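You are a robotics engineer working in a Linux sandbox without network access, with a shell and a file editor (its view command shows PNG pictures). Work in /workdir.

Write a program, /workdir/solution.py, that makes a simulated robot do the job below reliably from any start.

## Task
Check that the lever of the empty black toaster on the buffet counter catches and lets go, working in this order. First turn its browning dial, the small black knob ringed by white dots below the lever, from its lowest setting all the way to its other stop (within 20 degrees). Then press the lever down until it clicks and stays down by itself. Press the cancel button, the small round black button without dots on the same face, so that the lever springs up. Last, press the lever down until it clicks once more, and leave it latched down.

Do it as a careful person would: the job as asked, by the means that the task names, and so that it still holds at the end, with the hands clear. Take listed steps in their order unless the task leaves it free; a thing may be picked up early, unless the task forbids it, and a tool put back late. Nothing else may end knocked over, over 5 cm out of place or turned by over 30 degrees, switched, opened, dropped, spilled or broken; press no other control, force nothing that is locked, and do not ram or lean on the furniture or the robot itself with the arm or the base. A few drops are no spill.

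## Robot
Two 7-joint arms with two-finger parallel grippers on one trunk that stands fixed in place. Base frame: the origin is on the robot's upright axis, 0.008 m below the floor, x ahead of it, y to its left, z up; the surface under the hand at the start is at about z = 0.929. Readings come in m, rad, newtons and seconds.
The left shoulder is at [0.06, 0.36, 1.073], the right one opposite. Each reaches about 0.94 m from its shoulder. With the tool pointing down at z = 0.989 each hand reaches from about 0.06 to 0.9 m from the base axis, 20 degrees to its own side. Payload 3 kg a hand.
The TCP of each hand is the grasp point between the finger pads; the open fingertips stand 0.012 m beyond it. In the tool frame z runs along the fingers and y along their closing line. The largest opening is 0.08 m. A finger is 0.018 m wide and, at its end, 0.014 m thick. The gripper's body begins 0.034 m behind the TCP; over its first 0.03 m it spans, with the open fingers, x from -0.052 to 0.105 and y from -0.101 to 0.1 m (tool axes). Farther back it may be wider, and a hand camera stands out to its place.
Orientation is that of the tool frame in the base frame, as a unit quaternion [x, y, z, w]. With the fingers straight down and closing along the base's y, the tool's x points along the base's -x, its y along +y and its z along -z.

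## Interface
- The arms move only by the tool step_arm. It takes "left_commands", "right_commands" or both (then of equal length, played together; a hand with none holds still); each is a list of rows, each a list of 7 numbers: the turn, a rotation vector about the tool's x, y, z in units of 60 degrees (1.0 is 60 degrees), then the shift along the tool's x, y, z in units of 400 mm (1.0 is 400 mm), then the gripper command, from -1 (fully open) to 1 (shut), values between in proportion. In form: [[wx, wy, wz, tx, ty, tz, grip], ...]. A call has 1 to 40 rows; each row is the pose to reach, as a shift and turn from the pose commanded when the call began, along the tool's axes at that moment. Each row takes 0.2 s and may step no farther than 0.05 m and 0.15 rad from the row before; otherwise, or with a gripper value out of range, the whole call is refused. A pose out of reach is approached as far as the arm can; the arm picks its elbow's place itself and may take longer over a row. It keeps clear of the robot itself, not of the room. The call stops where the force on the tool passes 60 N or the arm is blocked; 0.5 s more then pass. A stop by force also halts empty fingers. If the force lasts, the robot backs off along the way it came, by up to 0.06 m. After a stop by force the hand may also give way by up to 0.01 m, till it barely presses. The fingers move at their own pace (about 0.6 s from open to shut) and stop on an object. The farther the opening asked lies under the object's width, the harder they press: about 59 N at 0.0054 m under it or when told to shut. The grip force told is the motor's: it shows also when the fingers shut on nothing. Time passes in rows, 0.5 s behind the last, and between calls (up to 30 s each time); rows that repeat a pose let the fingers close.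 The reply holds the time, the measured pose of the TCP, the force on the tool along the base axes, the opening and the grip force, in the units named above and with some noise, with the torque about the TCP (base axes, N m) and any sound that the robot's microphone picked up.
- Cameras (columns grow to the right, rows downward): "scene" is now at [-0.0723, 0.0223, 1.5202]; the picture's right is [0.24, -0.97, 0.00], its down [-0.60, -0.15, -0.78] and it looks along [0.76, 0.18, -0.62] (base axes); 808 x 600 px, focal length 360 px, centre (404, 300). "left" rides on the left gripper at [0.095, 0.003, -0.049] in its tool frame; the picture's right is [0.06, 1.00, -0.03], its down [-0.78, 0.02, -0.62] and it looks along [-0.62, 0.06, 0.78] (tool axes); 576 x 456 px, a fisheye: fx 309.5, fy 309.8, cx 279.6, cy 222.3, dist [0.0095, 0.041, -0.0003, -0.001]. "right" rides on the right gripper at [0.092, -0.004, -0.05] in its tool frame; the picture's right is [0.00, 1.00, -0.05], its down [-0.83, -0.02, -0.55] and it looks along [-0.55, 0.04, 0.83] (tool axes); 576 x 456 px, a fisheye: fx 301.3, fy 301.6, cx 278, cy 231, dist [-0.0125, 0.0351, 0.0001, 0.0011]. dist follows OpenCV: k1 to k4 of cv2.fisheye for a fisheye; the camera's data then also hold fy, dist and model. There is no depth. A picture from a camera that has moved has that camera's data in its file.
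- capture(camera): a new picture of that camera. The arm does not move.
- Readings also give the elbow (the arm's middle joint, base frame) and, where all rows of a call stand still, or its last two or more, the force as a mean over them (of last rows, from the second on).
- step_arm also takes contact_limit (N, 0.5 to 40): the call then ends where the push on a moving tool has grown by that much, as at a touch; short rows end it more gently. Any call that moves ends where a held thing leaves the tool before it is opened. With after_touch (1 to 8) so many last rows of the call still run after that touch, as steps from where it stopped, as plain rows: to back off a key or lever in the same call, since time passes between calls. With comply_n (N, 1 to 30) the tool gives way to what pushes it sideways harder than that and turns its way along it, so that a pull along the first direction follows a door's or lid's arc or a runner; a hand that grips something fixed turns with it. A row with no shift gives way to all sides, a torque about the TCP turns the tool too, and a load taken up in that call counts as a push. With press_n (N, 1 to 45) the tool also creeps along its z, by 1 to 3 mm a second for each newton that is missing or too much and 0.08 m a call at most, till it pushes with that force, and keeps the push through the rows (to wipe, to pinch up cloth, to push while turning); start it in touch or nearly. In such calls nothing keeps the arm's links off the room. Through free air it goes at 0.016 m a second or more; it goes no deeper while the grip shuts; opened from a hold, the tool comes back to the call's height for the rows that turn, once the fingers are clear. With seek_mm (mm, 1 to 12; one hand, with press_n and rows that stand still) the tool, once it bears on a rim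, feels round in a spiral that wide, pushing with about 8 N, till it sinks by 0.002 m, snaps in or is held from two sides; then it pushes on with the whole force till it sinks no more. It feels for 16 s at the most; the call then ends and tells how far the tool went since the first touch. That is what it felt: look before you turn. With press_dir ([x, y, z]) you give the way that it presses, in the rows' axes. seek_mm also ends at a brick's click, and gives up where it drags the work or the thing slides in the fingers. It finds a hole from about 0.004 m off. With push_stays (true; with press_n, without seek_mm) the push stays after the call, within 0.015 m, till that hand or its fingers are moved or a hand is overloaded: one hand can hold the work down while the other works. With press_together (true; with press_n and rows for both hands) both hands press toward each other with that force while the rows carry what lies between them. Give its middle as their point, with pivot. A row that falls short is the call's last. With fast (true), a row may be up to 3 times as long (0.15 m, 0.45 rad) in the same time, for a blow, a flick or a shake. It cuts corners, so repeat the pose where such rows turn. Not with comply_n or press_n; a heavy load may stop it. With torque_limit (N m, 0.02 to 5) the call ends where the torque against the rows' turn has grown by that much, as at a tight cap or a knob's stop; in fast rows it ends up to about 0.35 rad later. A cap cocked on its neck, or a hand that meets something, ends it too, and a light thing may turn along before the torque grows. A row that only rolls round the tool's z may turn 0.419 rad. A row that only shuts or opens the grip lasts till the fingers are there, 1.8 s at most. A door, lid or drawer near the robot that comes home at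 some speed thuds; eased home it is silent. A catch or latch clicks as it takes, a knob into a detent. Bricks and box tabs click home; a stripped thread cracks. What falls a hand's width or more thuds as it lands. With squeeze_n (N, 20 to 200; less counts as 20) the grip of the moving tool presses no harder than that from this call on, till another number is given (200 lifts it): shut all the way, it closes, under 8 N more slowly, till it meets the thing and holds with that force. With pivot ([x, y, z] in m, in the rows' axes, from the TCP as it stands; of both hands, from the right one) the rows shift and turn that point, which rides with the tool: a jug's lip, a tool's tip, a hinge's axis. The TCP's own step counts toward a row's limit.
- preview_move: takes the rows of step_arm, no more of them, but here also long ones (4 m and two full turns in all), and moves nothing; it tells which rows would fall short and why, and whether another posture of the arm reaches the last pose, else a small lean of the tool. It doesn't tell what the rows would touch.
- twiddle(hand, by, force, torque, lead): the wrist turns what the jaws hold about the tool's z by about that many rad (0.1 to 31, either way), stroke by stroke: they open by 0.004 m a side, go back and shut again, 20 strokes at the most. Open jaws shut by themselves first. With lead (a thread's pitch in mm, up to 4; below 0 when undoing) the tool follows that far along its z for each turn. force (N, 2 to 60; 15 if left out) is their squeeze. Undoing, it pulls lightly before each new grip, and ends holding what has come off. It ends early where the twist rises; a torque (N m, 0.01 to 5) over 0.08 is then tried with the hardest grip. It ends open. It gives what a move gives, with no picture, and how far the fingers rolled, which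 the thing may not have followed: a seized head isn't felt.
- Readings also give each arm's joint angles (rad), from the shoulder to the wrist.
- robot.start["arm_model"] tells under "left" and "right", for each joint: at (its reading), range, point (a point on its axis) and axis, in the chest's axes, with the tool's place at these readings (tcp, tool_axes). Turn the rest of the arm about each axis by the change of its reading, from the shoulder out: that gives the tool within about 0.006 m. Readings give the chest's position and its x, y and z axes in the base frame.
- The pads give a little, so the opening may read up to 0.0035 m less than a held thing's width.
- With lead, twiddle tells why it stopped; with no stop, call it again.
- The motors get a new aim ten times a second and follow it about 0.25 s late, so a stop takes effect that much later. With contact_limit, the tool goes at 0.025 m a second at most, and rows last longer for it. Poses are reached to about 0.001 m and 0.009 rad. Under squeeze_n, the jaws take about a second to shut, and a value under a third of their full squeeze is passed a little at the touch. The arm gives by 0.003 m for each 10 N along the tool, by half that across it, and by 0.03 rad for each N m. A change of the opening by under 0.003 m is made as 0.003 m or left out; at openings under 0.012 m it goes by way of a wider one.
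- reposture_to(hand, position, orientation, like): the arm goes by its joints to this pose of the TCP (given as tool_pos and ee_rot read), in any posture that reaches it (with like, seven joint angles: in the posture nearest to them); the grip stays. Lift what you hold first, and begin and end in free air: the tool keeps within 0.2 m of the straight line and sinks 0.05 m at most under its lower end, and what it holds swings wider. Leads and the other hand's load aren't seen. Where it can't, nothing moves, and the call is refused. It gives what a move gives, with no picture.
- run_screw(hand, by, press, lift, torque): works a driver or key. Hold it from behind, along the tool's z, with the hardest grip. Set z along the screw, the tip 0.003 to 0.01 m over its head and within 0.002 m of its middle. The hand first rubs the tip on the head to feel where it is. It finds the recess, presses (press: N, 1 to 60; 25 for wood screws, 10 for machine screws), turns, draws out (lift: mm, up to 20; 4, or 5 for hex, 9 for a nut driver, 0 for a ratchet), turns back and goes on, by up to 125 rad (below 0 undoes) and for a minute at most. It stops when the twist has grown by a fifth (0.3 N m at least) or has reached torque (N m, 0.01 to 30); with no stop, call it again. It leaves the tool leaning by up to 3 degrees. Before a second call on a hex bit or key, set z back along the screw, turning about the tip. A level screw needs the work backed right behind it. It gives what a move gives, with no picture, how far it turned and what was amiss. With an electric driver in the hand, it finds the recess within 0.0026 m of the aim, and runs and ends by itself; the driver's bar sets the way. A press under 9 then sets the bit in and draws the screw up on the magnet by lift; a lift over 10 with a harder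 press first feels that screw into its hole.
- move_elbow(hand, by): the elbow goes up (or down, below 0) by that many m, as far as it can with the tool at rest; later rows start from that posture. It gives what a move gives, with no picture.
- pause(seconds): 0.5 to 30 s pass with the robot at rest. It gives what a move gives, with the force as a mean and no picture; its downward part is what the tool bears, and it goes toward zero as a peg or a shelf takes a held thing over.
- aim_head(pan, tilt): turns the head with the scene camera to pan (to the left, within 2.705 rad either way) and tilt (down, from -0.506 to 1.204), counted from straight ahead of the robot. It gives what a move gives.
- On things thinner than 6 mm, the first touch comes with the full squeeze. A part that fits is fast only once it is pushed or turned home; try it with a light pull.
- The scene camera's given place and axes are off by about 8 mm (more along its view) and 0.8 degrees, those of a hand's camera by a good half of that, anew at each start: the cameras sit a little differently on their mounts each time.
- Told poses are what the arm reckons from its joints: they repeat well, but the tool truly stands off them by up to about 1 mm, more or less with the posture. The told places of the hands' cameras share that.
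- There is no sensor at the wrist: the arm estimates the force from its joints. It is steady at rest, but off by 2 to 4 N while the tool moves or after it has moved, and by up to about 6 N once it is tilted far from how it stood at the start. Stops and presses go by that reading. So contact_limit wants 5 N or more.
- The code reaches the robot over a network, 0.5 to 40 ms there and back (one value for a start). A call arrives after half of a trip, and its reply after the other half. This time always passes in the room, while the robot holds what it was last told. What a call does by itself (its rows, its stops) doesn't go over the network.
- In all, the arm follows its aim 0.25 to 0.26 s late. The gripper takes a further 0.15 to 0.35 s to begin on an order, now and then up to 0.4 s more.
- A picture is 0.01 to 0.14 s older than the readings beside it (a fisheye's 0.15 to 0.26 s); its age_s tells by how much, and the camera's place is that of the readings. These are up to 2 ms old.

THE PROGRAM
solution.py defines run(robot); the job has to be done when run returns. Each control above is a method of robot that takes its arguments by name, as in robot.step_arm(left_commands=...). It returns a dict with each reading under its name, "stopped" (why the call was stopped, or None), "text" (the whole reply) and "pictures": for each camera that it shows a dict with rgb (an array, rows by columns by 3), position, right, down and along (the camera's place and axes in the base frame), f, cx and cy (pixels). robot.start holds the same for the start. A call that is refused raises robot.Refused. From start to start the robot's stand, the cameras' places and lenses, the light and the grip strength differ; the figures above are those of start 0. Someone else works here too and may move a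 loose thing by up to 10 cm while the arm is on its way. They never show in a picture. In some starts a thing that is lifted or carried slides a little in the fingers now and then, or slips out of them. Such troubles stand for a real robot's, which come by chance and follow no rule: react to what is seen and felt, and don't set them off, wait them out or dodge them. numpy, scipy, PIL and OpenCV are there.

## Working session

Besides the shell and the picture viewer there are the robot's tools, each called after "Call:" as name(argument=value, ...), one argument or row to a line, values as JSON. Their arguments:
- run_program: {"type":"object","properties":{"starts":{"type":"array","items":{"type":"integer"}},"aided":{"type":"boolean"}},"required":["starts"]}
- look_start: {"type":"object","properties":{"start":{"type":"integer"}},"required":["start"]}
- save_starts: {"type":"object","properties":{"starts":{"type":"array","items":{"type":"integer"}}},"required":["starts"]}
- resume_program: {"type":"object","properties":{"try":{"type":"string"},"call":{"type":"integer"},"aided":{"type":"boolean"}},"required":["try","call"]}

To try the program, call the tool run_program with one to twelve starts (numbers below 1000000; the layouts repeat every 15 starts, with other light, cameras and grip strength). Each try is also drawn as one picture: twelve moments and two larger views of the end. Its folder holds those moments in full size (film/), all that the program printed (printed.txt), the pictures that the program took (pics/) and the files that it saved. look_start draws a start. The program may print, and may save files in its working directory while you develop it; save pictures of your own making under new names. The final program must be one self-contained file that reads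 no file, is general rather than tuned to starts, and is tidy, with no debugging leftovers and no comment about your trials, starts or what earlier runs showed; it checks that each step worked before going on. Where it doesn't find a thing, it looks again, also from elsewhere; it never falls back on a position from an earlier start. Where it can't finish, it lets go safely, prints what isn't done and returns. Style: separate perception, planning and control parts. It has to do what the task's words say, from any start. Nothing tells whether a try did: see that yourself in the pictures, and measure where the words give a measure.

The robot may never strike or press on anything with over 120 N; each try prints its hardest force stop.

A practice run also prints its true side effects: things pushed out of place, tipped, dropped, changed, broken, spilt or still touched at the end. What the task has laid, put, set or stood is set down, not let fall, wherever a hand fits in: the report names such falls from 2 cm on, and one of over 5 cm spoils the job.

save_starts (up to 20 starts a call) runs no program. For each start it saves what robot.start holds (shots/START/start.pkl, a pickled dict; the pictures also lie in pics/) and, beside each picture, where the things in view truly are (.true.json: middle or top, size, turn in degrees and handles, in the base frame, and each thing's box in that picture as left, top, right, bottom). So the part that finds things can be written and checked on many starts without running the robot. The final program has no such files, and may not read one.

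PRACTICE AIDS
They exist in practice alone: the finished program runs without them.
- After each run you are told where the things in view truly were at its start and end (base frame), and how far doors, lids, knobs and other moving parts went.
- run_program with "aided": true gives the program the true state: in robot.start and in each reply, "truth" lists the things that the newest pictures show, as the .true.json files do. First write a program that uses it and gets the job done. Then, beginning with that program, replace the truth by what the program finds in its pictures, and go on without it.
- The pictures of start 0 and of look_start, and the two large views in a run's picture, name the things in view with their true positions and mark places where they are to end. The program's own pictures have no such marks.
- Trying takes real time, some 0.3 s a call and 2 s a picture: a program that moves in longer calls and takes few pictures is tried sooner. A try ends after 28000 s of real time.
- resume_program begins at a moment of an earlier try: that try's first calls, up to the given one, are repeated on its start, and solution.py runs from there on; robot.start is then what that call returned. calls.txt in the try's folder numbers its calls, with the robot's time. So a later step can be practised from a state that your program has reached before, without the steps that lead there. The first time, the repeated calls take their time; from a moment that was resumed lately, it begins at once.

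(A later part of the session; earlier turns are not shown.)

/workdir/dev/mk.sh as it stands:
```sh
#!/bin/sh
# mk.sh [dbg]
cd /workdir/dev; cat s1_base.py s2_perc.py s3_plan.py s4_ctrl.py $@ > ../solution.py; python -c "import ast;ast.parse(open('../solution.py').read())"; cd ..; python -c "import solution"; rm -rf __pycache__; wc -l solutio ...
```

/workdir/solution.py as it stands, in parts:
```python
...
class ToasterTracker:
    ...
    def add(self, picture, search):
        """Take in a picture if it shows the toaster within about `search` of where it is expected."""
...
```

Call:
run_program(
  starts=[65,85,35,80,95,88],
  aided=true,
)

```text
start 65: the program ran to its end; ended at 320 s after 192 calls; force stops 0; side effects: none; picture: runs/038_start65/film.png
truly, at the start (base frame, m): toaster browning dial middle [0.728, 0.171, 0.966], turned to 0.0 degrees (shut 0.0, open 250.0); toaster lever middle [0.793, 0.264, 1.054], slid to -0.0 (shut 0.0, open 0.076); microwave door middle [0.616, -0.083, 1.081], turned to 0.0 degrees (shut 0.0, open 100.0); dispenser napkin middle [0.759, -0.236, 1.317], its own corners [[0.704, -0.162, 1.317], [0.702, -0.301, 1.318], [0.81, -0.308, 1.318], [0.812, -0.169, 1.319]], 100% lying open; napkin dispenser middle [0.759, -0.233, 1.307], turned -89.0 degrees; wrapped napkin refill middle [0.759, -0.233, 1.277], turned -89.0 degrees; dispenser napkin middle [0.763, -0.236, 1.316], its own corners [[0.708, -0.162, 1.316], [0.706, -0.301, 1.316], [0.814, -0.308, 1.318], [0.816, -0.169, 1.316]], 100% lying open; wrapped napkin bundle middle [0.759, -0.233, 1.413], turned -89.0 degrees; breakfast plate middle [0.839, 0.017, 1.25], turned -141.0 degrees; breakfast plate middle [0.839, 0.016, 1.244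], turned -147.0 degrees; breakfast plate middle [0.838, 0.016, 1.237], turned -145.0 degrees; breakfast plate middle [0.839, 0.016, 1.23], turned -142.0 degrees; microwave time dial middle [0.593, -0.333, 1.087], turned to 0.0 degrees (shut 0.0, open 330.0)
truly, at the end (base frame, m): toaster browning dial middle [0.673, 0.209, 0.966], turned to 250.0 degrees (shut 0.0, open 250.0); toaster lever middle [0.757, 0.285, 0.978], slid to 0.0754 (shut 0.0, open 0.076); toaster cancel button middle [0.649, 0.264, 0.966], slid to -0.0 (shut 0.0, open 0.002); microwave door middle [0.616, -0.083, 1.081], turned to 0.0 degrees (shut 0.0, open 100.0); toaster middle [0.785, 0.299, 1.023], turned -63.0 degrees; microwave turntable middle [0.797, -0.09, 0.976], turned to 0.0 degrees (shut 0.0, open 90.0); breakfast plate middle [0.839, 0.016, 1.23], turned -142.0 degrees; breakfast plate middle [0.838, 0.016, 1.237], turned -145.0 degrees; breakfast plate middle [0.839, 0.016, 1.244], turned -147.0 degrees; breakfast plate middle [0.839, 0.017, 1.25], turned -141.0 degrees
truly, parts that move: toaster browning dial turns from 0 (shut) to 250 (open) degrees: 0 at the start, 0 to 250 on the way, 250 at the end; toaster lever slides from 0 (shut) to 76 (open) mm: -0 at the start, -0 to 75.4 on the way, 75.4 at the end; microwave door turns from 0 (shut) to 100 (open) degrees: 0 at the start, 0 to 0 on the way, 0 at the end; microwave time dial turns from 0 (shut) to 330 (open) degrees: 0 at the start, 0 to 0 on the way, 0 at the end; microwave turntable turns from 0 (shut) to 90 (open) degrees: 0 at the start, 0 to 0 on the way, 0 at the end; stirrer drawer slides from 0 (shut) to 380 (open) mm: 0 at the start, 0 to 0 on the way, 0 at the end; microwave stop button slides from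 0 (shut) to 2 (open) mm: -0 at the start, -0 to -0 on the way, -0 at the end; toaster cancel button slides from 0 (shut) to 2 (open) mm: -0 at the start, -0 to 2 on the way, -0 at the end
Done: the dial is at its stop, and the lever latched, let go and latched again.

start 85: the program ran to its end; ended at 314 s after 189 calls; force stops 0; side effects: none; picture: runs/038_start85/film.png
truly, at the start (base frame, m): toaster browning dial middle [0.676, -0.016, 0.967], turned to 0.0 degrees (shut 0.0, open 250.0); toaster lever middle [0.752, 0.069, 1.055], slid to -0.0 (shut 0.0, open 0.076); breakfast plate middle [0.753, -0.191, 1.252], turned -74.0 degrees; breakfast plate middle [0.753, -0.192, 1.245], turned -80.0 degrees; breakfast plate middle [0.753, -0.192, 1.238], turned -78.0 degrees; breakfast plate middle [0.753, -0.192, 1.232], turned -75.0 degrees; microwave door middle [0.612, -0.295, 1.082], turned to 0.0 degrees (shut 0.0, open 100.0); wrapped napkin bundle middle [0.767, -0.433, 1.413], turned -85.0 degrees; dispenser napkin middle [0.767, -0.436, 1.318], its own corners [[0.707, -0.367, 1.318], [0.716, -0.505, 1.319], [0.823, -0.504, 1.319], [0.815, -0.365, 1.32]], 100% lying open; napkin dispenser middle [0.767, -0.433, 1.308], turned -85.0 degrees; dispenser napkin middle [0.771, -0.435, 1.317], its own corners [[0.711, -0.366, 1.317], [0.72, -0.505, 1.317], [0.827, -0.503, 1.319], [0.819, -0.365, 1.317]], 100% lying open; wrapped napkin refill middle [0.767, -0.433, 1.278], turned -85.0 degrees; tea caddy middle [0.679, 0.278, 0.988], turned -49.0 degrees; tea sachet middle [0.626, 0.276, 0.943], turned -50.0 degrees; wire tea rack middle [0.679, 0.278, 1.041], turned -49.0 degrees; tea sachet middle [0.67, 0.226, 0.943],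 turned -50.0 degrees
truly, at the end (base frame, m): toaster browning dial middle [0.655, -0.017, 0.967], turned to 250.0 degrees (shut 0.0, open 250.0); toaster lever middle [0.723, 0.074, 0.98], slid to 0.0754 (shut 0.0, open 0.076); toaster cancel button middle [0.621, 0.033, 0.967], slid to -0.0 (shut 0.0, open 0.002); microwave door middle [0.612, -0.295, 1.082], turned to 0.0 degrees (shut 0.0, open 100.0); breakfast plate middle [0.753, -0.192, 1.232], turned -75.0 degrees; breakfast plate middle [0.753, -0.192, 1.238], turned -78.0 degrees; breakfast plate middle [0.753, -0.192, 1.245], turned -80.0 degrees; breakfast plate middle [0.753, -0.191, 1.252], turned -74.0 degrees; toaster middle [0.748, 0.093, 1.024], turned -53.0 degrees; microwave turntable middle [0.793, -0.287, 0.977], turned to 0.0 degrees (shut 0.0, open 90.0); microwave time dial middle [0.609, -0.546, 1.088], turned to 0.0 degrees (shut 0.0, open 330.0); microwave stop button middle [0.616, -0.523, 0.979], slid to -0.0 (shut 0.0, open 0.002)
truly, parts that move: toaster browning dial turns from 0 (shut) to 250 (open) degrees: 0 at the start, 0 to 250 on the way, 250 at the end; toaster lever slides from 0 (shut) to 76 (open) mm: -0 at the start, -0 to 75.8 on the way, 75.4 at the end; microwave door turns from 0 (shut) to 100 (open) degrees: 0 at the start, 0 to 0 on the way, 0 at the end; microwave time dial turns from 0 (shut) to 330 (open) degrees: 0 at the start, 0 to 0 on the way, 0 at the end; toaster cancel button slides from 0 (shut) to 2 (open) mm: -0 at the start, -0 to 1.4 on the way, -0 at the end; microwave turntable turns from 0 (shut) to 90 (open) degrees: 0 at the start, 0 to 0 on the way, 0 at the end; stirrer drawer slides from 0 (shut) to 380 (open) mm: 0 at the start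, 0 to 0 on the way, 0 at the end; microwave stop button slides from 0 (shut) to 2 (open) mm: -0 at the start, -0 to -0 on the way, -0 at the end
Done: the dial is at its stop, and the lever latched, let go and latched again.

start 35: the program ran to its end; ended at 323 s after 190 calls; force stops 0; side effects: none; picture: runs/038_start35/film.png
truly, at the start (base frame, m): toaster browning dial middle [0.728, 0.171, 0.966], turned to 0.0 degrees (shut 0.0, open 250.0); toaster lever middle [0.793, 0.264, 1.054], slid to -0.0 (shut 0.0, open 0.076); microwave door middle [0.616, -0.083, 1.081], turned to 0.0 degrees (shut 0.0, open 100.0); dispenser napkin middle [0.759, -0.236, 1.317], its own corners [[0.704, -0.162, 1.317], [0.702, -0.301, 1.318], [0.81, -0.308, 1.318], [0.812, -0.169, 1.319]], 100% lying open; napkin dispenser middle [0.759, -0.233, 1.307], turned -89.0 degrees; wrapped napkin refill middle [0.759, -0.233, 1.277], turned -89.0 degrees; dispenser napkin middle [0.763, -0.236, 1.316], its own corners [[0.708, -0.162, 1.316], [0.706, -0.301, 1.316], [0.814, -0.308, 1.318], [0.816, -0.169, 1.316]], 100% lying open; wrapped napkin bundle middle [0.759, -0.233, 1.413], turned -89.0 degrees; microwave time dial middle [0.593, -0.333, 1.087], turned to -0.0 degrees (shut 0.0, open 330.0); breakfast plate middle [0.839, 0.017, 1.25], turned -141.0 degrees; breakfast plate middle [0.839, 0.016, 1.244], turned -147.0 degrees; breakfast plate middle [0.838, 0.016, 1.237], turned -145.0 degrees; breakfast plate middle [0.839, 0.016, 1.23], turned -142.0 degrees; microwave stop button middle [0.602, -0.311, 0.978], slid to -0.0 (shut 0.0, open 0.002); tea sachet middle [0.652, 0.451, 0.943], turned -66.0 degrees
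truly, at the end (base frame, m): toaster browning dial middle [0.673, 0.211, 0.966], turned to 250.0 degrees (shut 0.0, open 250.0); toaster lever middle [0.758, 0.286, 0.978], slid to 0.0754 (shut 0.0, open 0.076); toaster cancel button middle [0.65, 0.266, 0.966], slid to -0.0 (shut 0.0, open 0.002); microwave door middle [0.616, -0.083, 1.081], turned to 0.0 degrees (shut 0.0, open 100.0); toaster middle [0.786, 0.299, 1.023], turned -64.0 degrees; microwave turntable middle [0.797, -0.09, 0.976], turned to 0.0 degrees (shut 0.0, open 90.0); breakfast plate middle [0.839, 0.016, 1.23], turned -142.0 degrees; breakfast plate middle [0.838, 0.016, 1.237], turned -145.0 degrees; breakfast plate middle [0.839, 0.016, 1.244], turned -147.0 degrees; breakfast plate middle [0.839, 0.017, 1.25], turned -141.0 degrees; stirrer drawer middle [0.619, 0.381, 0.764], slid to 0.0 (shut 0.0, open 0.38)
truly, parts that move: toaster browning dial turns from 0 (shut) to 250 (open) degrees: 0 at the start, 0 to 250 on the way, 250 at the end; toaster lever slides from 0 (shut) to 76 (open) mm: -0 at the start, -0 to 75.4 on the way, 75.4 at the end; microwave door turns from 0 (shut) to 100 (open) degrees: 0 at the start, 0 to 0 on the way, 0 at the end; microwave time dial turns from 0 (shut) to 330 (open) degrees: -0 at the start, -0 to -0 on the way, -0 at the end; microwave stop button slides from 0 (shut) to 2 (open) mm: -0 at the start, -0 to -0 on the way, -0 at the end; microwave turntable turns from 0 (shut) to 90 (open) degrees: 0 at the start, 0 to 0 on the way, 0 at the end; toaster cancel button slides from 0 (shut) to 2 (open) mm: -0 at the start, -0 to 2 on the way, -0 at the end; stirrer drawer slides from 0 (shut) to 380 (open) mm: 0 at the start, 0 to 0 on the way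, 0 at the end
Done: the dial is at its stop, and the lever latched, let go and latched again.

start 80: the program ran to its end; ended at 321 s after 187 calls; force stops 0; side effects: none; picture: runs/038_start80/film.png
truly, at the start (base frame, m): toaster browning dial middle [0.728, 0.171, 0.966], turned to 0.0 degrees (shut 0.0, open 250.0); toaster lever middle [0.793, 0.264, 1.054], slid to -0.0 (shut 0.0, open 0.076); microwave door middle [0.616, -0.083, 1.081], turned to 0.0 degrees (shut 0.0, open 100.0); wrapped napkin bundle middle [0.759, -0.233, 1.413], turned -90.0 degrees; dispenser napkin middle [0.759, -0.236, 1.317], its own corners [[0.704, -0.162, 1.317], [0.702, -0.301, 1.318], [0.81, -0.308, 1.318], [0.812, -0.17, 1.319]], 100% lying open; napkin dispenser middle [0.759, -0.233, 1.307], turned -90.0 degrees; dispenser napkin middle [0.763, -0.236, 1.316], its own corners [[0.708, -0.162, 1.316], [0.706, -0.301, 1.316], [0.814, -0.308, 1.318], [0.816, -0.17, 1.316]], 100% lying open; wrapped napkin refill middle [0.759, -0.233, 1.277], turned -90.0 degrees; tea caddy middle [0.675, 0.499, 0.988], turned -65.0 degrees; wire tea rack middle [0.674, 0.499, 1.044], turned -65.0 degrees; tea sachet middle [0.624, 0.514, 0.943], turned -65.0 degrees; tea sachet middle [0.652, 0.451, 0.943], turned -66.0 degrees; breakfast plate middle [0.839, 0.016, 1.25], turned -141.0 degrees
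truly, at the end (base frame, m): toaster browning dial middle [0.674, 0.21, 0.966], turned to 250.0 degrees (shut 0.0, open 250.0); toaster lever middle [0.759, 0.285, 0.978], slid to 0.0754 (shut 0.0, open 0.076); toaster cancel button middle [0.651, 0.265, 0.966], slid to -0.0 (shut 0.0, open 0.002); microwave door middle [0.616, -0.083, 1.081], turned to 0.0 degrees (shut 0.0, open 100.0); toaster middle [0.787, 0.299, 1.023], turned -64.0 degrees; microwave turntable middle [0.797, -0.09, 0.976], turned to 0.0 degrees (shut 0.0, open 90.0); breakfast plate middle [0.839, 0.016, 1.23], turned -142.0 degrees; breakfast plate middle [0.838, 0.015, 1.237], turned -145.0 degrees; breakfast plate middle [0.839, 0.015, 1.244], turned -147.0 degrees; breakfast plate middle [0.839, 0.016, 1.25], turned -141.0 degrees; stirrer drawer middle [0.62, 0.381, 0.764], slid to 0.0 (shut 0.0, open 0.38); tea caddy middle [0.675, 0.499, 0.988], turned -65.0 degrees
truly, parts that move: toaster browning dial turns from 0 (shut) to 250 (open) degrees: 0 at the start, 0 to 250 on the way, 250 at the end; toaster lever slides from 0 (shut) to 76 (open) mm: -0 at the start, -0 to 75.4 on the way, 75.4 at the end; microwave door turns from 0 (shut) to 100 (open) degrees: 0 at the start, 0 to 0 on the way, 0 at the end; microwave turntable turns from 0 (shut) to 90 (open) degrees: 0 at the start, 0 to 0 on the way, 0 at the end; toaster cancel button slides from 0 (shut) to 2 (open) mm: -0 at the start, -0 to 2 on the way, -0 at the end; stirrer drawer slides from 0 (shut) to 380 (open) mm: 0 at the start, 0 to 0 on the way, 0 at the end; microwave stop button slides from 0 (shut) to 2 (open) mm: -0 at the start, -0 to -0 on the way, -0 at the end; microwave time dial turns from 0 (shut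) to 330 (open) degrees: 0 at the start, 0 to 0 on the way, 0 at the end
Done: the dial is at its stop, and the lever latched, let go and latched again.

start 95: the program ran to its end; ended at 302 s after 193 calls; force stops 0; side effects: none; picture: runs/038_start95/film.png
truly, at the start (base frame, m): toaster browning dial middle [0.728, 0.171, 0.966], turned to 0.0 degrees (shut 0.0, open 250.0); toaster lever middle [0.793, 0.264, 1.054], slid to -0.0 (shut 0.0, open 0.076); microwave door middle [0.616, -0.083, 1.081], turned to 0.0 degrees (shut 0.0, open 100.0); dispenser napkin middle [0.759, -0.236, 1.317], its own corners [[0.704, -0.162, 1.317], [0.702, -0.301, 1.318], [0.81, -0.308, 1.318], [0.812, -0.169, 1.319]], 100% lying open; napkin dispenser middle [0.759, -0.233, 1.307], turned -89.0 degrees; wrapped napkin refill middle [0.759, -0.233, 1.277], turned -89.0 degrees; wrapped napkin bundle middle [0.759, -0.233, 1.413], turned -89.0 degrees; microwave time dial middle [0.593, -0.333, 1.087], turned to 0.0 degrees (shut 0.0, open 330.0); breakfast plate middle [0.839, 0.017, 1.25], turned -141.0 degrees; breakfast plate middle [0.839, 0.016, 1.244], turned -147.0 degrees; breakfast plate middle [0.838, 0.016, 1.237], turned -145.0 degrees; breakfast plate middle [0.839, 0.016, 1.23], turned -142.0 degrees; tea caddy middle [0.674, 0.5, 0.988], turned -65.0 degrees; wire tea rack middle [0.674, 0.5, 1.044], turned -65.0 degrees; tea sachet middle [0.623, 0.514, 0.943], turned -65.0 degrees; tea sachet middle [0.652, 0.451, 0.943], turned -66.0 degrees
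truly, at the end (base frame, m): toaster browning dial middle [0.689, 0.202, 0.966], turned to 250.0 degrees (shut 0.0, open 250.0); toaster lever middle [0.768, 0.283, 0.978], slid to 0.0754 (shut 0.0, open 0.076); toaster cancel button middle [0.662, 0.256, 0.966], slid to -0.0 (shut 0.0, open 0.002); microwave door middle [0.616, -0.083, 1.081], turned to 0.0 degrees (shut 0.0, open 100.0); toaster middle [0.795, 0.299, 1.023], turned -60.0 degrees; microwave turntable middle [0.797, -0.09, 0.976], turned to 0.0 degrees (shut 0.0, open 90.0); breakfast plate middle [0.839, 0.016, 1.23], turned -142.0 degrees; breakfast plate middle [0.838, 0.016, 1.237], turned -145.0 degrees; breakfast plate middle [0.839, 0.016, 1.244], turned -147.0 degrees; breakfast plate middle [0.839, 0.017, 1.25], turned -141.0 degrees; microwave stop button middle [0.602, -0.311, 0.978], slid to -0.0 (shut 0.0, open 0.002); stirrer drawer middle [0.619, 0.381, 0.764], slid to 0.0 (shut 0.0, open 0.38)
truly, parts that move: toaster browning dial turns from 0 (shut) to 250 (open) degrees: 0 at the start, 0 to 250 on the way, 250 at the end; toaster lever slides from 0 (shut) to 76 (open) mm: -0 at the start, -0 to 75.4 on the way, 75.4 at the end; microwave door turns from 0 (shut) to 100 (open) degrees: 0 at the start, 0 to 0 on the way, 0 at the end; microwave time dial turns from 0 (shut) to 330 (open) degrees: 0 at the start, 0 to 0 on the way, 0 at the end; microwave turntable turns from 0 (shut) to 90 (open) degrees: 0 at the start, 0 to 0 on the way, 0 at the end; toaster cancel button slides from 0 (shut) to 2 (open) mm: -0 at the start, -0 to 2 on the way, -0 at the end; stirrer drawer slides from 0 (shut) to 380 (open) mm: 0 at the start, 0 to 0 on the way, 0 at the end; microwave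 stop button slides from 0 (shut) to 2 (open) mm: -0 at the start, -0 to -0 on the way, -0 at the end
Done: the dial is at its stop, and the lever latched, let go and latched again.

start 88: the program ran to its end; ended at 323 s after 185 calls; force stops 0; side effects: none; picture: runs/038_start88/film.png
truly, at the start (base frame, m): toaster browning dial middle [0.66, 0.141, 0.954], turned to 0.0 degrees (shut 0.0, open 250.0); toaster lever middle [0.755, 0.08, 1.042], slid to -0.0 (shut 0.0, open 0.076); breakfast plate middle [0.762, -0.217, 1.239], turned -100.0 degrees; breakfast plate middle [0.763, -0.218, 1.232], turned -106.0 degrees; breakfast plate middle [0.762, -0.218, 1.226], turned -104.0 degrees; breakfast plate middle [0.762, -0.218, 1.219], turned -101.0 degrees; microwave door middle [0.617, -0.323, 1.07], turned to 0.0 degrees (shut 0.0, open 100.0); butter bin middle [0.77, 0.57, 1.161], turned 4.0 degrees
truly, at the end (base frame, m): toaster browning dial middle [0.638, 0.126, 0.954], turned to 250.0 degrees (shut 0.0, open 250.0); toaster lever middle [0.739, 0.074, 0.967], slid to 0.0754 (shut 0.0, open 0.076); toaster cancel button middle [0.681, 0.168, 0.954], slid to -0.0 (shut 0.0, open 0.002); tea caddy middle [0.688, 0.311, 0.976], turned -85.0 degrees; wire tea rack middle [0.688, 0.311, 1.026], turned -85.0 degrees; tea sachet middle [0.733, 0.28, 0.93], turned -85.0 degrees; tea sachet middle [0.728, 0.349, 0.93], turned -86.0 degrees; jam bin middle [0.586, 0.556, 0.985], turned 4.0 degrees; wire bin rack middle [0.71, 0.565, 1.011], turned -86.0 degrees; toaster middle [0.762, 0.053, 1.011], turned -132.0 degrees; butter bin middle [0.77, 0.57, 1.161], turned 4.0 degrees; stirrer drawer middle [0.591, 0.14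, 0.753], slid to 0.0 (shut 0.0, open 0.38); microwave time dial middle [0.61, -0.574, 1.075], turned to 0.0 degrees (shut 0.0, open 330.0); syrup drawer middle [0.562, 0.524, 0.752], slid to 0.0 (shut 0.0, open 0.38)
truly, parts that move: toaster browning dial turns from 0 (shut) to 250 (open) degrees: 0 at the start, 0 to 250 on the way, 250 at the end; toaster lever slides from 0 (shut) to 76 (open) mm: -0 at the start, -0 to 75.9 on the way, 75.4 at the end; microwave door turns from 0 (shut) to 100 (open) degrees: 0 at the start, 0 to 0 on the way, 0 at the end; microwave time dial turns from 0 (shut) to 330 (open) degrees: 0 at the start, 0 to 0 on the way, 0 at the end; stirrer drawer slides from 0 (shut) to 380 (open) mm: 0 at the start, 0 to 0 on the way, 0 at the end; toaster cancel button slides from 0 (shut) to 2 (open) mm: -0 at the start, -0 to 1.7 on the way, -0 at the end; microwave turntable turns from 0 (shut) to 90 (open) degrees: 0 at the start, 0 to 0 on the way, 0 at the end; syrup drawer slides from 0 (shut) to 380 (open) mm: 0 at the start, 0 to 0 on the way, 0 at the end
Done: the dial is at its stop, and the lever latched, let go and latched again.
```

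```bash
cd /workdir; python dev/rep.py 038 | cut -c1-400; grep -c "changed by as much" runs/038*/o.txt; cat dev/s2_perc.py
```

```text
35 D0/0.0 (-26,40)0.00 ^ (0,0)1.42 D251/250.0 ^ (0,0)1.41 v v pop ^ ^ (12,-30)1.40 ^ (0,-30)1.15 ^ (0,0)0.70 v | F13 sc0.10 [2.8 1.5 0.4 0.5]
65 LOST2 D0/0.0 (-26,40)0.00 ^ (0,0)1.38 D251/250.0 ^ (0,0)1.38 v v pop ^ ^ (12,-30)1.37 ^ (0,-40)1.27 ^ (0,0)0.70 v | F19 sc0.12 [1.8 0.6 0.9 0.4]
80 D-1/0.0 (-26,30)0.00 ^ (0,0)1.28 D253/250.0 ^ (0,0)1.27 v v pop ^ ^ (12,-20)1.28 ^ (0,-30)1.08 ^ (0,0)0.67 v | F22 sc0.12 [1.5 1.  0.3 0.5]
85 D0/0.0 (-8,110)0.00 ^ (0,0)2.32 D253/250.0 ^ (0,0)2.31 v v pop ^ ^ (8,-100)2.32 ^ (0,-90)2.27 ^ (0,0)0.60 v | F11 sc0.09 [1.1 0.8 0.4 0.7]
88 D0/0.0 (38,10)0.00 ^ (0,0)1.73 D252/250.0 ^ (0,0)1.71 v v pop ^ ^ (-32,0)1.71 ^ (0,0)0.28 v | F14 sc0.09 [0.8 0.7 0.6 0.7]
95 D0/0.0 (-26,40)0.00 ^ (0,0)1.46 D253/250.0 ^ (0,0)1.48 v v pop ^ ^ (16,-30)1.45 ^ (0,-30)0.98 ^ (0,0)0.52 v | F12 sc0.12 [0.9 1.1 0.8 0.7]
runs/038_start35/o.txt:0
runs/038_start65/o.txt:0
runs/038_start80/o.txt:0
runs/038_start85/o.txt:0
runs/038_start88/o.txt:0
runs/038_start95/o.txt:0
# =============================================================================
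# Perception
# =============================================================================

class View:
    """A picture with its camera. The mount error is a shift and a turn in the camera's axes."""

    def __init__(self, picture, mount_error=np.zeros(6)):
        self.picture = picture
        u, _, vt = np.linalg.svd(np.column_stack([picture[k] for k in ("right", "down", "along")]))
        self.position = np.asarray(picture["position"]) + u @ vt @ mount_error[:3]
        self.axes = u @ vt @ turn(mount_error[3:], 1.0)
        self.focal = np.array([picture["f"], picture.get("fy", picture["f"])])
        self.centre = np.array([picture["cx"], picture["cy"]])
        self.fisheye = picture.get("dist")

    def grey(self, blur=0.6):
        grey = cv2.cvtColor(np.asarray(self.picture["rgb"], np.uint8), cv2.COLOR_RGB2GRAY)
        return cv2.GaussianBlur(grey.astype(np.float32), (0, 0), blur)

    def project(self, points):
        ray = (np.asarray(points) - self.position) @ self.axes
        if self.fisheye is None:
            return ray[..., :2] / np.maximum(ray[..., 2:], 1e-3) * self.focal + self.centre
        across = np.hypot(ray[..., 0], ray[..., 1]) + 1e-12
        angle = np.arctan2(across, ray[..., 2])
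        bent = angle * np.polyval([*self.fisheye[::-1], 1.0], angle ** 2)
        return ray[..., :2] * (bent / across)[..., None] * self.focal + self.centre

    def sample(self, image, points):
        """The image's values at a 2-D array of points in the room; 0 outside the picture."""
        pixels = self.project(points).astype(np.float32)
        return cv2.remap(image, pixels[..., 0], pixels[..., 1], cv2.INTER_LINEAR)

    def sees(self, points):
        return self.holds(self.project(points))

    def holds(self, pixels, border=6):
        size = np.array(self.picture["rgb"].shape[1::-1])
        inside = np.all((pixels > border) & (pixels < size - border), axis=-1)
        if self.fisheye is not None:
            inside &= np.linalg.norm(pixels - self.centre, axis=-1) < 0.54 * size[0] - border
        return inside


def plane_grid(origin, row_axis, rows, column_axis, columns):
    return origin + rows[:, None, None] * row_axis + columns[None, :, None] * column_axis


def plate_pattern(yaw, cell):
    """Brightness and mask of the toaster's top from above: a bright plate with two dark slots."""
    ticks = np.arange(-45, 46) * cell
    along, across, _ = np.abs(plane_grid(np.zeros(3), X, ticks, Y, ticks) @ turn(Z, yaw)).transpose(2, 0, 1)
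    pattern = np.where((along < PLATE_HALF[0]) & (across < PLATE_HALF[1]), 1.0, 0.3)
    pattern[(along < SLOT_HALF_LENGTH) & (across > SLOT_INNER) & (across < SLOT_OUTER)] = 0.0
    mask = (along < PLATE_HALF[0] + 0.015) & (across < PLATE_HALF[1] + 0.015)
    return cv2.GaussianBlur(pattern.astype(np.float32), (0, 0), 0.7), mask.astype(np.float32)


def find_toaster(view, counter_z, near=(0.8, 0.0), reach=(0.5, 0.9), height_errors=(0.0,)):
    """The toaster's rough place from its slotted top, or None."""
    cell = 0.003
    xs, ys = (np.arange(c - r, c + r, cell) for c, r in zip(near, reach))
    tops = [view.sample(view.grey(), plane_grid((counter_z + PLATE_CENTRE[2] + error) * Z, X, xs, Y, ys))
            for error in height_errors]
    best_match, best = 0.68, None
    for yaw, top in product(np.arange(-88, 90, 4) * DEG, tops):
        pattern, mask = plate_pattern(yaw, cell)
        count = mask.sum()
        pattern = (pattern - (pattern * mask).sum() / count) * mask
        spread = cv2.filter2D(top * top, -1, mask) - cv2.filter2D(top, -1, mask) ** 2 / count
        match = cv2.filter2D(top, -1, pattern / np.linalg.norm(pattern)) / np.sqrt(np.abs(spread) + 50 * count)
        row, column = np.unravel_index(match.argmax(), match.shape)
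        if match[row, column] > best_match:
            x, y, _ = np.array([xs[row], ys[column], 0.0]) - turn(Z, yaw) @ PLATE_CENTRE
            best_match, best = match[row, column], Place(x, y, counter_z, yaw)
    return best


def peak_offset(values):
    """Index of the largest value, refined by a parabola; None at the ends."""
    i = int(values.argmax())
    if not 0 < i < len(values) - 1:
        return None
    before, at, after = values[i - 1:i + 2]
    return i + 0.5 * (before - after) / (before - 2 * at + after - 1e-9)


def plate_sightings(view, place, search):
    """Edges of the top plate, each as (toaster point, pixel, weighted direction in the picture)."""
    edges = [((x, side * y, 0), side * sign * Y, X)
             for x in (-0.06, -0.03, 0, 0.03, 0.06) for side in (-1, 1)
             for y, sign in ((SLOT_INNER, -1), (SLOT_OUTER, 1), (PLATE_HALF[1], -1))]
    edges += [((side * PLATE_HALF[0], y, 0), -side * X, Y) for side in (-1, 1) for y in (-0.03, 0, 0.03)]
    if view.position[2] < place.z + PLATE_CENTRE[2] + 0.1:
        return []
    grey, step, found = view.grey(), 0.0004, []
    offsets = np.arange(-search, search, step)
    for point, to_bright, along in edges:
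        point = PLATE_CENTRE + point
        strip = place.world(plane_grid(point, to_bright, offsets, along, np.linspace(-0.012, 0.012, 13)))
        slope = np.gradient(cv2.GaussianBlur(view.sample(grey, strip), (0, 0), 1.5).mean(axis=1))
        index = peak_offset(slope)
        if index is not None and slope.max() > 1.5 and view.sees(strip).all():
            seen = point + (offsets[0] + index * step) * to_bright
            pixel, further = view.project(place.world([seen, seen + 0.002 * along]))
            du, dv = (further - pixel) / np.linalg.norm(further - pixel)
            found.append((point, pixel, np.array([dv, -du]) / 1.5))
    return found


def white_marks(view, place):
    """An image in which marks of the numerals' size stand out, and its pixels per metre there."""
    scale = view.focal[0] / np.linalg.norm(place.world(DIAL) - view.position)
    blur = max(0.8, 0.0013 * scale)
    return view.grey(blur) - view.grey(2.5 * blur), scale


def numerals_in_sight(lens):
    """The numerals that show from a point in the toaster's axes, and which of them the lever can't hide."""
    points = on_dial(NUMERAL_ANGLES, NUMERAL_RADIUS, 0.0003)
    sight = lens - points
    beside_knob = points - sight * POINTER_PROUD / sight[:, :1] - DIAL
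    shown = (np.hypot(*beside_knob[:, 1:].T) > 0.0155) & (-sight[:, 0] > 0.35 * np.linalg.norm(sight, axis=1))
    rays = points[:, None] + np.linspace(0, 1, 100)[:, None] * sight[:, None]
    lowered_tab = LEVER_TOP - (LEVER_TRAVEL + LEVER_SIZE[2] / 2) * Z
    sure = ~np.all(np.abs(rays - lowered_tab) < LEVER_SIZE / 2 + 0.003, axis=2).any(axis=1)
    return points[shown], sure[shown]


def numeral_sightings(view, place, search):
    """The white numerals round the dial, in the same form as the plate's edges."""
    points, sure = numerals_in_sight(place.local(view.position))
    if sure.sum() < 2 or not view.sees(place.world(points)).all():
        return []
    marks, scale = white_marks(view, place)
    reach = int(search * scale) + 2
    tried = view.project(place.world(points)) + np.array(list(product(range(-reach, reach + 1), repeat=2)))[:, None]
    strength = map_coordinates(cv2.dilate(marks, np.ones((3, 3))) + marks, tried.T[::-1], order=1).T / 2
    best = np.sqrt(np.maximum(strength, 0)).sum(axis=1).argmax()
    seen = strength[best] > max(5, 0.35 * np.median(strength[best]))
    if seen.sum() < 3 or not seen[sure].all():
        return []
    ticks = np.linspace(-1, 1, 21) * max(2.0, 0.003 * scale)
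    window = np.array(list(product(ticks, repeat=2)))
    found = []
    for point, pixel in zip(points[seen], tried[best, seen]):
        for _ in range(3):
            values = map_coordinates(marks, (pixel + window).T[::-1], order=1)
            weights = np.maximum(values - 0.5 * values.max(), 1e-9)
            pixel = pixel + weights @ window / weights.sum()
        found += [(point, pixel, direction / (0.15 + 0.00015 * scale)) for direction in np.eye(2)]
    return found


class ToasterTracker:
    """Fits the toaster's place and the mount error of one hand's camera to what that camera sees."""

    def __init__(self, guess):
        self.values = self.prior = np.array([guess.x, guess.y, guess.z, guess.yaw, 0, 0, 0, 0, 0, 0])
        self.covariance = np.diag(np.square([0.03, 0.03, 0.007, 0.1, 0.003, 0.003, 0.004, 0.008, 0.008, 0.008]))
        self.prior_covariance = self.covariance
        self.looks = []

    @property
    def place(self):
        return Place(*self.values[:4])

    def view(self, picture):
        return View(picture, self.values[4:])

    def expect(self, place, doubt):
        """The toaster may have moved; it should now be within about `doubt` of this place."""
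        self.values = self.prior = np.array([place.x, place.y, self.values[2], place.yaw, *self.values[4:]])
        self.covariance = self.covariance + np.diag(np.square([doubt, doubt, 0, 5 * doubt, 0, 0, 0, 0, 0, 0]))
        self.prior_covariance = self.covariance
        self.looks = []

    def add(self, picture, search):
        """Take in a picture if it shows the toaster within about `search` of where it is expected."""
        before = self.values, self.covariance
        plate, numerals = plate_sightings, numeral_sightings
        for finders in ((plate, numerals), (numerals, plate), (numerals,)):
            self.looks.append(None)
            for used, reach in ((finders[:1], search), (finders, search), (finders, 0.004)):
                found = {find: find(self.view(picture), self.place, reach) for find in used}
                self.looks[-1] = (picture, sum(found.values(), []))
                self._solve()
            if self._agrees(picture, found.get(plate, []), found[numerals]):
                return True
            self.looks.pop()
            self.values, self.covariance = before
        return False

    def _agrees(self, picture, plate, numerals):
        if plate and np.median(np.abs(self._misfit(picture, plate, self.values))) > 0.8:
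            return False
        return np.abs(self._misfit(picture, numerals, self.values)).max() < 5 if numerals else len(plate) >= 24

    @staticmethod
    def _misfit(picture, sightings, values):
        points, pixels, directions = map(np.array, zip(*sightings))
        expected = View(picture, values[4:]).project(Place(*values[:4]).world(points))
        return np.sum((expected - pixels) * directions, axis=1)

    def _solve(self):
        weights = np.linalg.inv(np.linalg.cholesky(self.prior_covariance))

        def misfits(values):
            seen = [np.arcsinh(self._misfit(*look, values)) for look in self.looks if look[1]]
            return np.concatenate([weights @ (values - self.prior), *seen])

        fit = least_squares(misfits, self.values, x_scale=0.003, max_nfev=30, ftol=1e-5)
        self.values, self.covariance = fit.x, np.linalg.inv(fit.jac.T @ fit.jac)


def track_toaster(picture, near):
    """A new tracker, begun from a picture of the toaster's top somewhere near a place; None if it doesn't show."""
    found = find_toaster(View(picture), near.z, near.world(PLATE_CENTRE)[:2], (0.3, 0.3))
    tracker = found and ToasterTracker(found)
    return tracker if tracker and tracker.add(picture, 0.012) else None


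def dial_angle(view, place):
    """How far the knob's white pointer stands clockwise of the lowest setting."""
    angles, radii = np.arange(-20, 271, 1)[:, None] * DEG, np.linspace(0.0045, 0.0095, 6)
    grey = view.grey()
    on, before, after = (view.sample(grey, place.world(on_dial(angles + aside / radii, radii, POINTER_PROUD)))
                         for aside in (0, -0.003, 0.003))
    ridge = np.sort(on - np.maximum(before, after), axis=1)[:, :4].mean(axis=1)
    return float(angles[ridge.argmax(), 0])


def lever_is_down(view, place):
    """Whether the outline of the lever's tab shows better at the bottom of its way than at the top."""
    depth, width, height = LEVER_SIZE * (0.5, 0.5, 1)
    grey = np.log(view.grey(0.8) + 12)
    across = np.arange(-6, 7) * 0.0005
    edges = [((-depth, 0, 0), Z, Y, width), ((-depth, 0, -height), Z, Y, width), ((depth, 0, 0), Z, Y, width),
             ((0, width, 0), Y, X, depth), ((0, -width, 0), Y, X, depth)]

    def outline_strength(top):
        strips = [plane_grid(top + middle, normal, across, along, np.linspace(-0.8, 0.8, 15) * half)
                  for middle, normal, along, half in edges]
        steps = [np.median(np.diff(view.sample(grey, place.world(strip)), axis=0), axis=1) for strip in strips]
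        return np.sqrt(np.abs(steps).max(axis=1)).sum()

    return outline_strength(LEVER_TOP - LEVER_TRAVEL * Z) > outline_strength(LEVER_TOP)


def line_evidence(view, blur):
    """For twelve directions in the picture: how much each pixel looks like part of such a line."""
    shade = np.log(view.grey(0.8) + 12)
    du, dv = (cv2.Sobel(shade, cv2.CV_32F, *order, scale=1 / 8) for order in ((1, 0), (0, 1)))
    layers = []
    for angle in np.arange(12) * np.pi / 12:
        along = cv2.getGaborKernel((17, 17), 4.0, angle, 1e6, 8.0, 0)
        step = np.abs(cv2.filter2D(dv * np.cos(angle) - du * np.sin(angle), -1, along / along.sum()))
        step = (step / (step + 0.025)).astype(np.float32)
        layers.append(cv2.GaussianBlur(step, (0, 0), blur) - cv2.GaussianBlur(step, (0, 0), 3 * blur + 4))
    return np.array(layers)


def find_neighbour(views, shape, counter_z, centre, reach):
    """Search for the place where the shape's lines lie on lines in all views. Gives place and score."""
    counts = np.ceil(np.linalg.norm(shape.lines[:, 1] - shape.lines[:, 0], axis=1) / 0.04).astype(int)
    points = np.array([a + (b - a) * (i + 0.5) / n for (a, b), n in zip(shape.lines, counts) for i in range(n)])
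    points = np.stack([points, points + 0.02 * np.repeat(shape.lines[:, 1] - shape.lines[:, 0], counts, axis=0)])

    def scores(tries, evidence):
        x, y, yaw, scale = tries.T[..., None, None]
        u, v, w = np.moveaxis(points, -1, 0)
        world = np.stack([x + scale * (u * np.cos(yaw) - v * np.sin(yaw)),
                          y + scale * (u * np.sin(yaw) + v * np.cos(yaw)), counter_z + scale * w], -1)
        total = 0
        for view, layers in zip(views, evidence):
            pixel, further = np.moveaxis(view.project(world), 1, 0)
            direction = np.rint(np.arctan2(*(further - pixel).T[::-1]).T * 12 / np.pi).astype(int) % 12
            column, row = np.moveaxis(np.rint(pixel).astype(int) % layers.shape[:0:-1], -1, 0)
            total = total + (layers[direction, row, column] * view.holds(pixel)).mean(axis=1)
        return total / len(views)

    random = np.random.default_rng(0)
    middle, span = np.array([*centre, 0, 1]), np.array([*reach, shape.yaw_range, shape.scale_range])
    tries = middle + span * random.uniform(-1, 1, (24000, 4))
    stages = (5, 400, 1), (3, 200, 0.7), (2, 100, 0.5), (1.5, 30, 0.3), (1, 10, 0.15), (1, 5, 0.07), (1, 1, 0)
    for blur, keep, scatter in stages:
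        evidence = [line_evidence(view, blur) for view in views]
        marks = np.concatenate([scores(part, evidence) for part in np.array_split(tries, len(tries) // 500)])
        best = tries[np.argsort(-marks)[:keep]]
        noise = scatter * random.normal(size=(3000, 4)) * (0.01, 0.01, 3 * DEG, 0.03)
        tries = np.vstack([best, np.clip(np.resize(best, noise.shape) + noise, middle - span, middle + span)])
    x, y, yaw, scale = best[0]
    return Place(x, y, counter_z, yaw, scale), marks.max()


def find_neighbours(views, toaster):
    """The things to the right and the left of the toaster, as (shape, place), as far as they are there."""
    found = [(shape, *find_neighbour(views, shape, toaster.z, toaster.origin[:2] + offset, (0.18, 0.2)))
             for shape, offset in ((MICROWAVE, (-0.07, -0.22)), (RACK, (0, 0.28)))]
    return tuple((shape, place) for shape, place, score in found if score > 0.04)
```

```bash
cd /workdir; dev/mk.sh; awk 'length>120{print FILENAME": "FNR}' solution.py; python - <<'EOF'
import ast,re,collections
src=open('solution.py').read();t=ast.parse(src)
words=collections.Counter(re.findall(r'\w+',src))
names=set()
for n in ast.walk(t):
    if isinstance(n,(ast.FunctionDef,ast.ClassDef)): names.add(n.name)
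    elif isinstance(n,ast.Name) and isinstance(n.ctx,ast.Store): names.add(n.id)
    elif isinstance(n,ast.alias): names.add(n.asname or n.name)
    elif isinstance(n,ast.Attribute) and isinstance(n.ctx,ast.Store): names.add(n.attr)
print([n for n in names if words[n]<2])
for f in ast.walk(t):
    if isinstance(f,ast.FunctionDef):
        st={n.id for n in ast.walk(f) if isinstance(n,ast.Name) and isinstance(n.ctx,ast.Store)}|{a.arg for a in f.args.args}
        ld={n.id for n in ast.walk(f) if isinstance(n,ast.Name) and isinstance(n.ctx,ast.Load)}
        u=st-ld-{'_','self'}
        if u: print(f.name,u)
EOF
grep -n "\.name\b" solution.py; grep -n "print\|open(" solution.py; sed -n 170,180p solution.py; cp solution.py dev/final_v1.py; md5sum solution.py
```

```text
1267 solution.py
['run']
1259:            print(f"Interrupted: {trouble}.")
1265:        print("Not done: " + "; ".join(to_do) + ".")
1267:        print("Done: the dial is at its stop, and the lever latched, let go and latched again.")
MICROWAVE, RACK = microwave_shape(), rack_shape()
# Where things may stand as long as they have not been looked at, counted from the toaster's foot.
UNSEEN = Neighbour("unseen", outline(), (((-0.17, -1, 0), (1, 1, 0.3)), ((-0.12, -1, 0), (1, -0.3, 0.53))), 0, 0)


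# =============================================================================
# Perception
# =============================================================================

class View:
    """A picture with its camera. The mount error is a shift and a turn in the camera's axes."""
31781efc459198b43e36bc49a06f0479  solution.py
```

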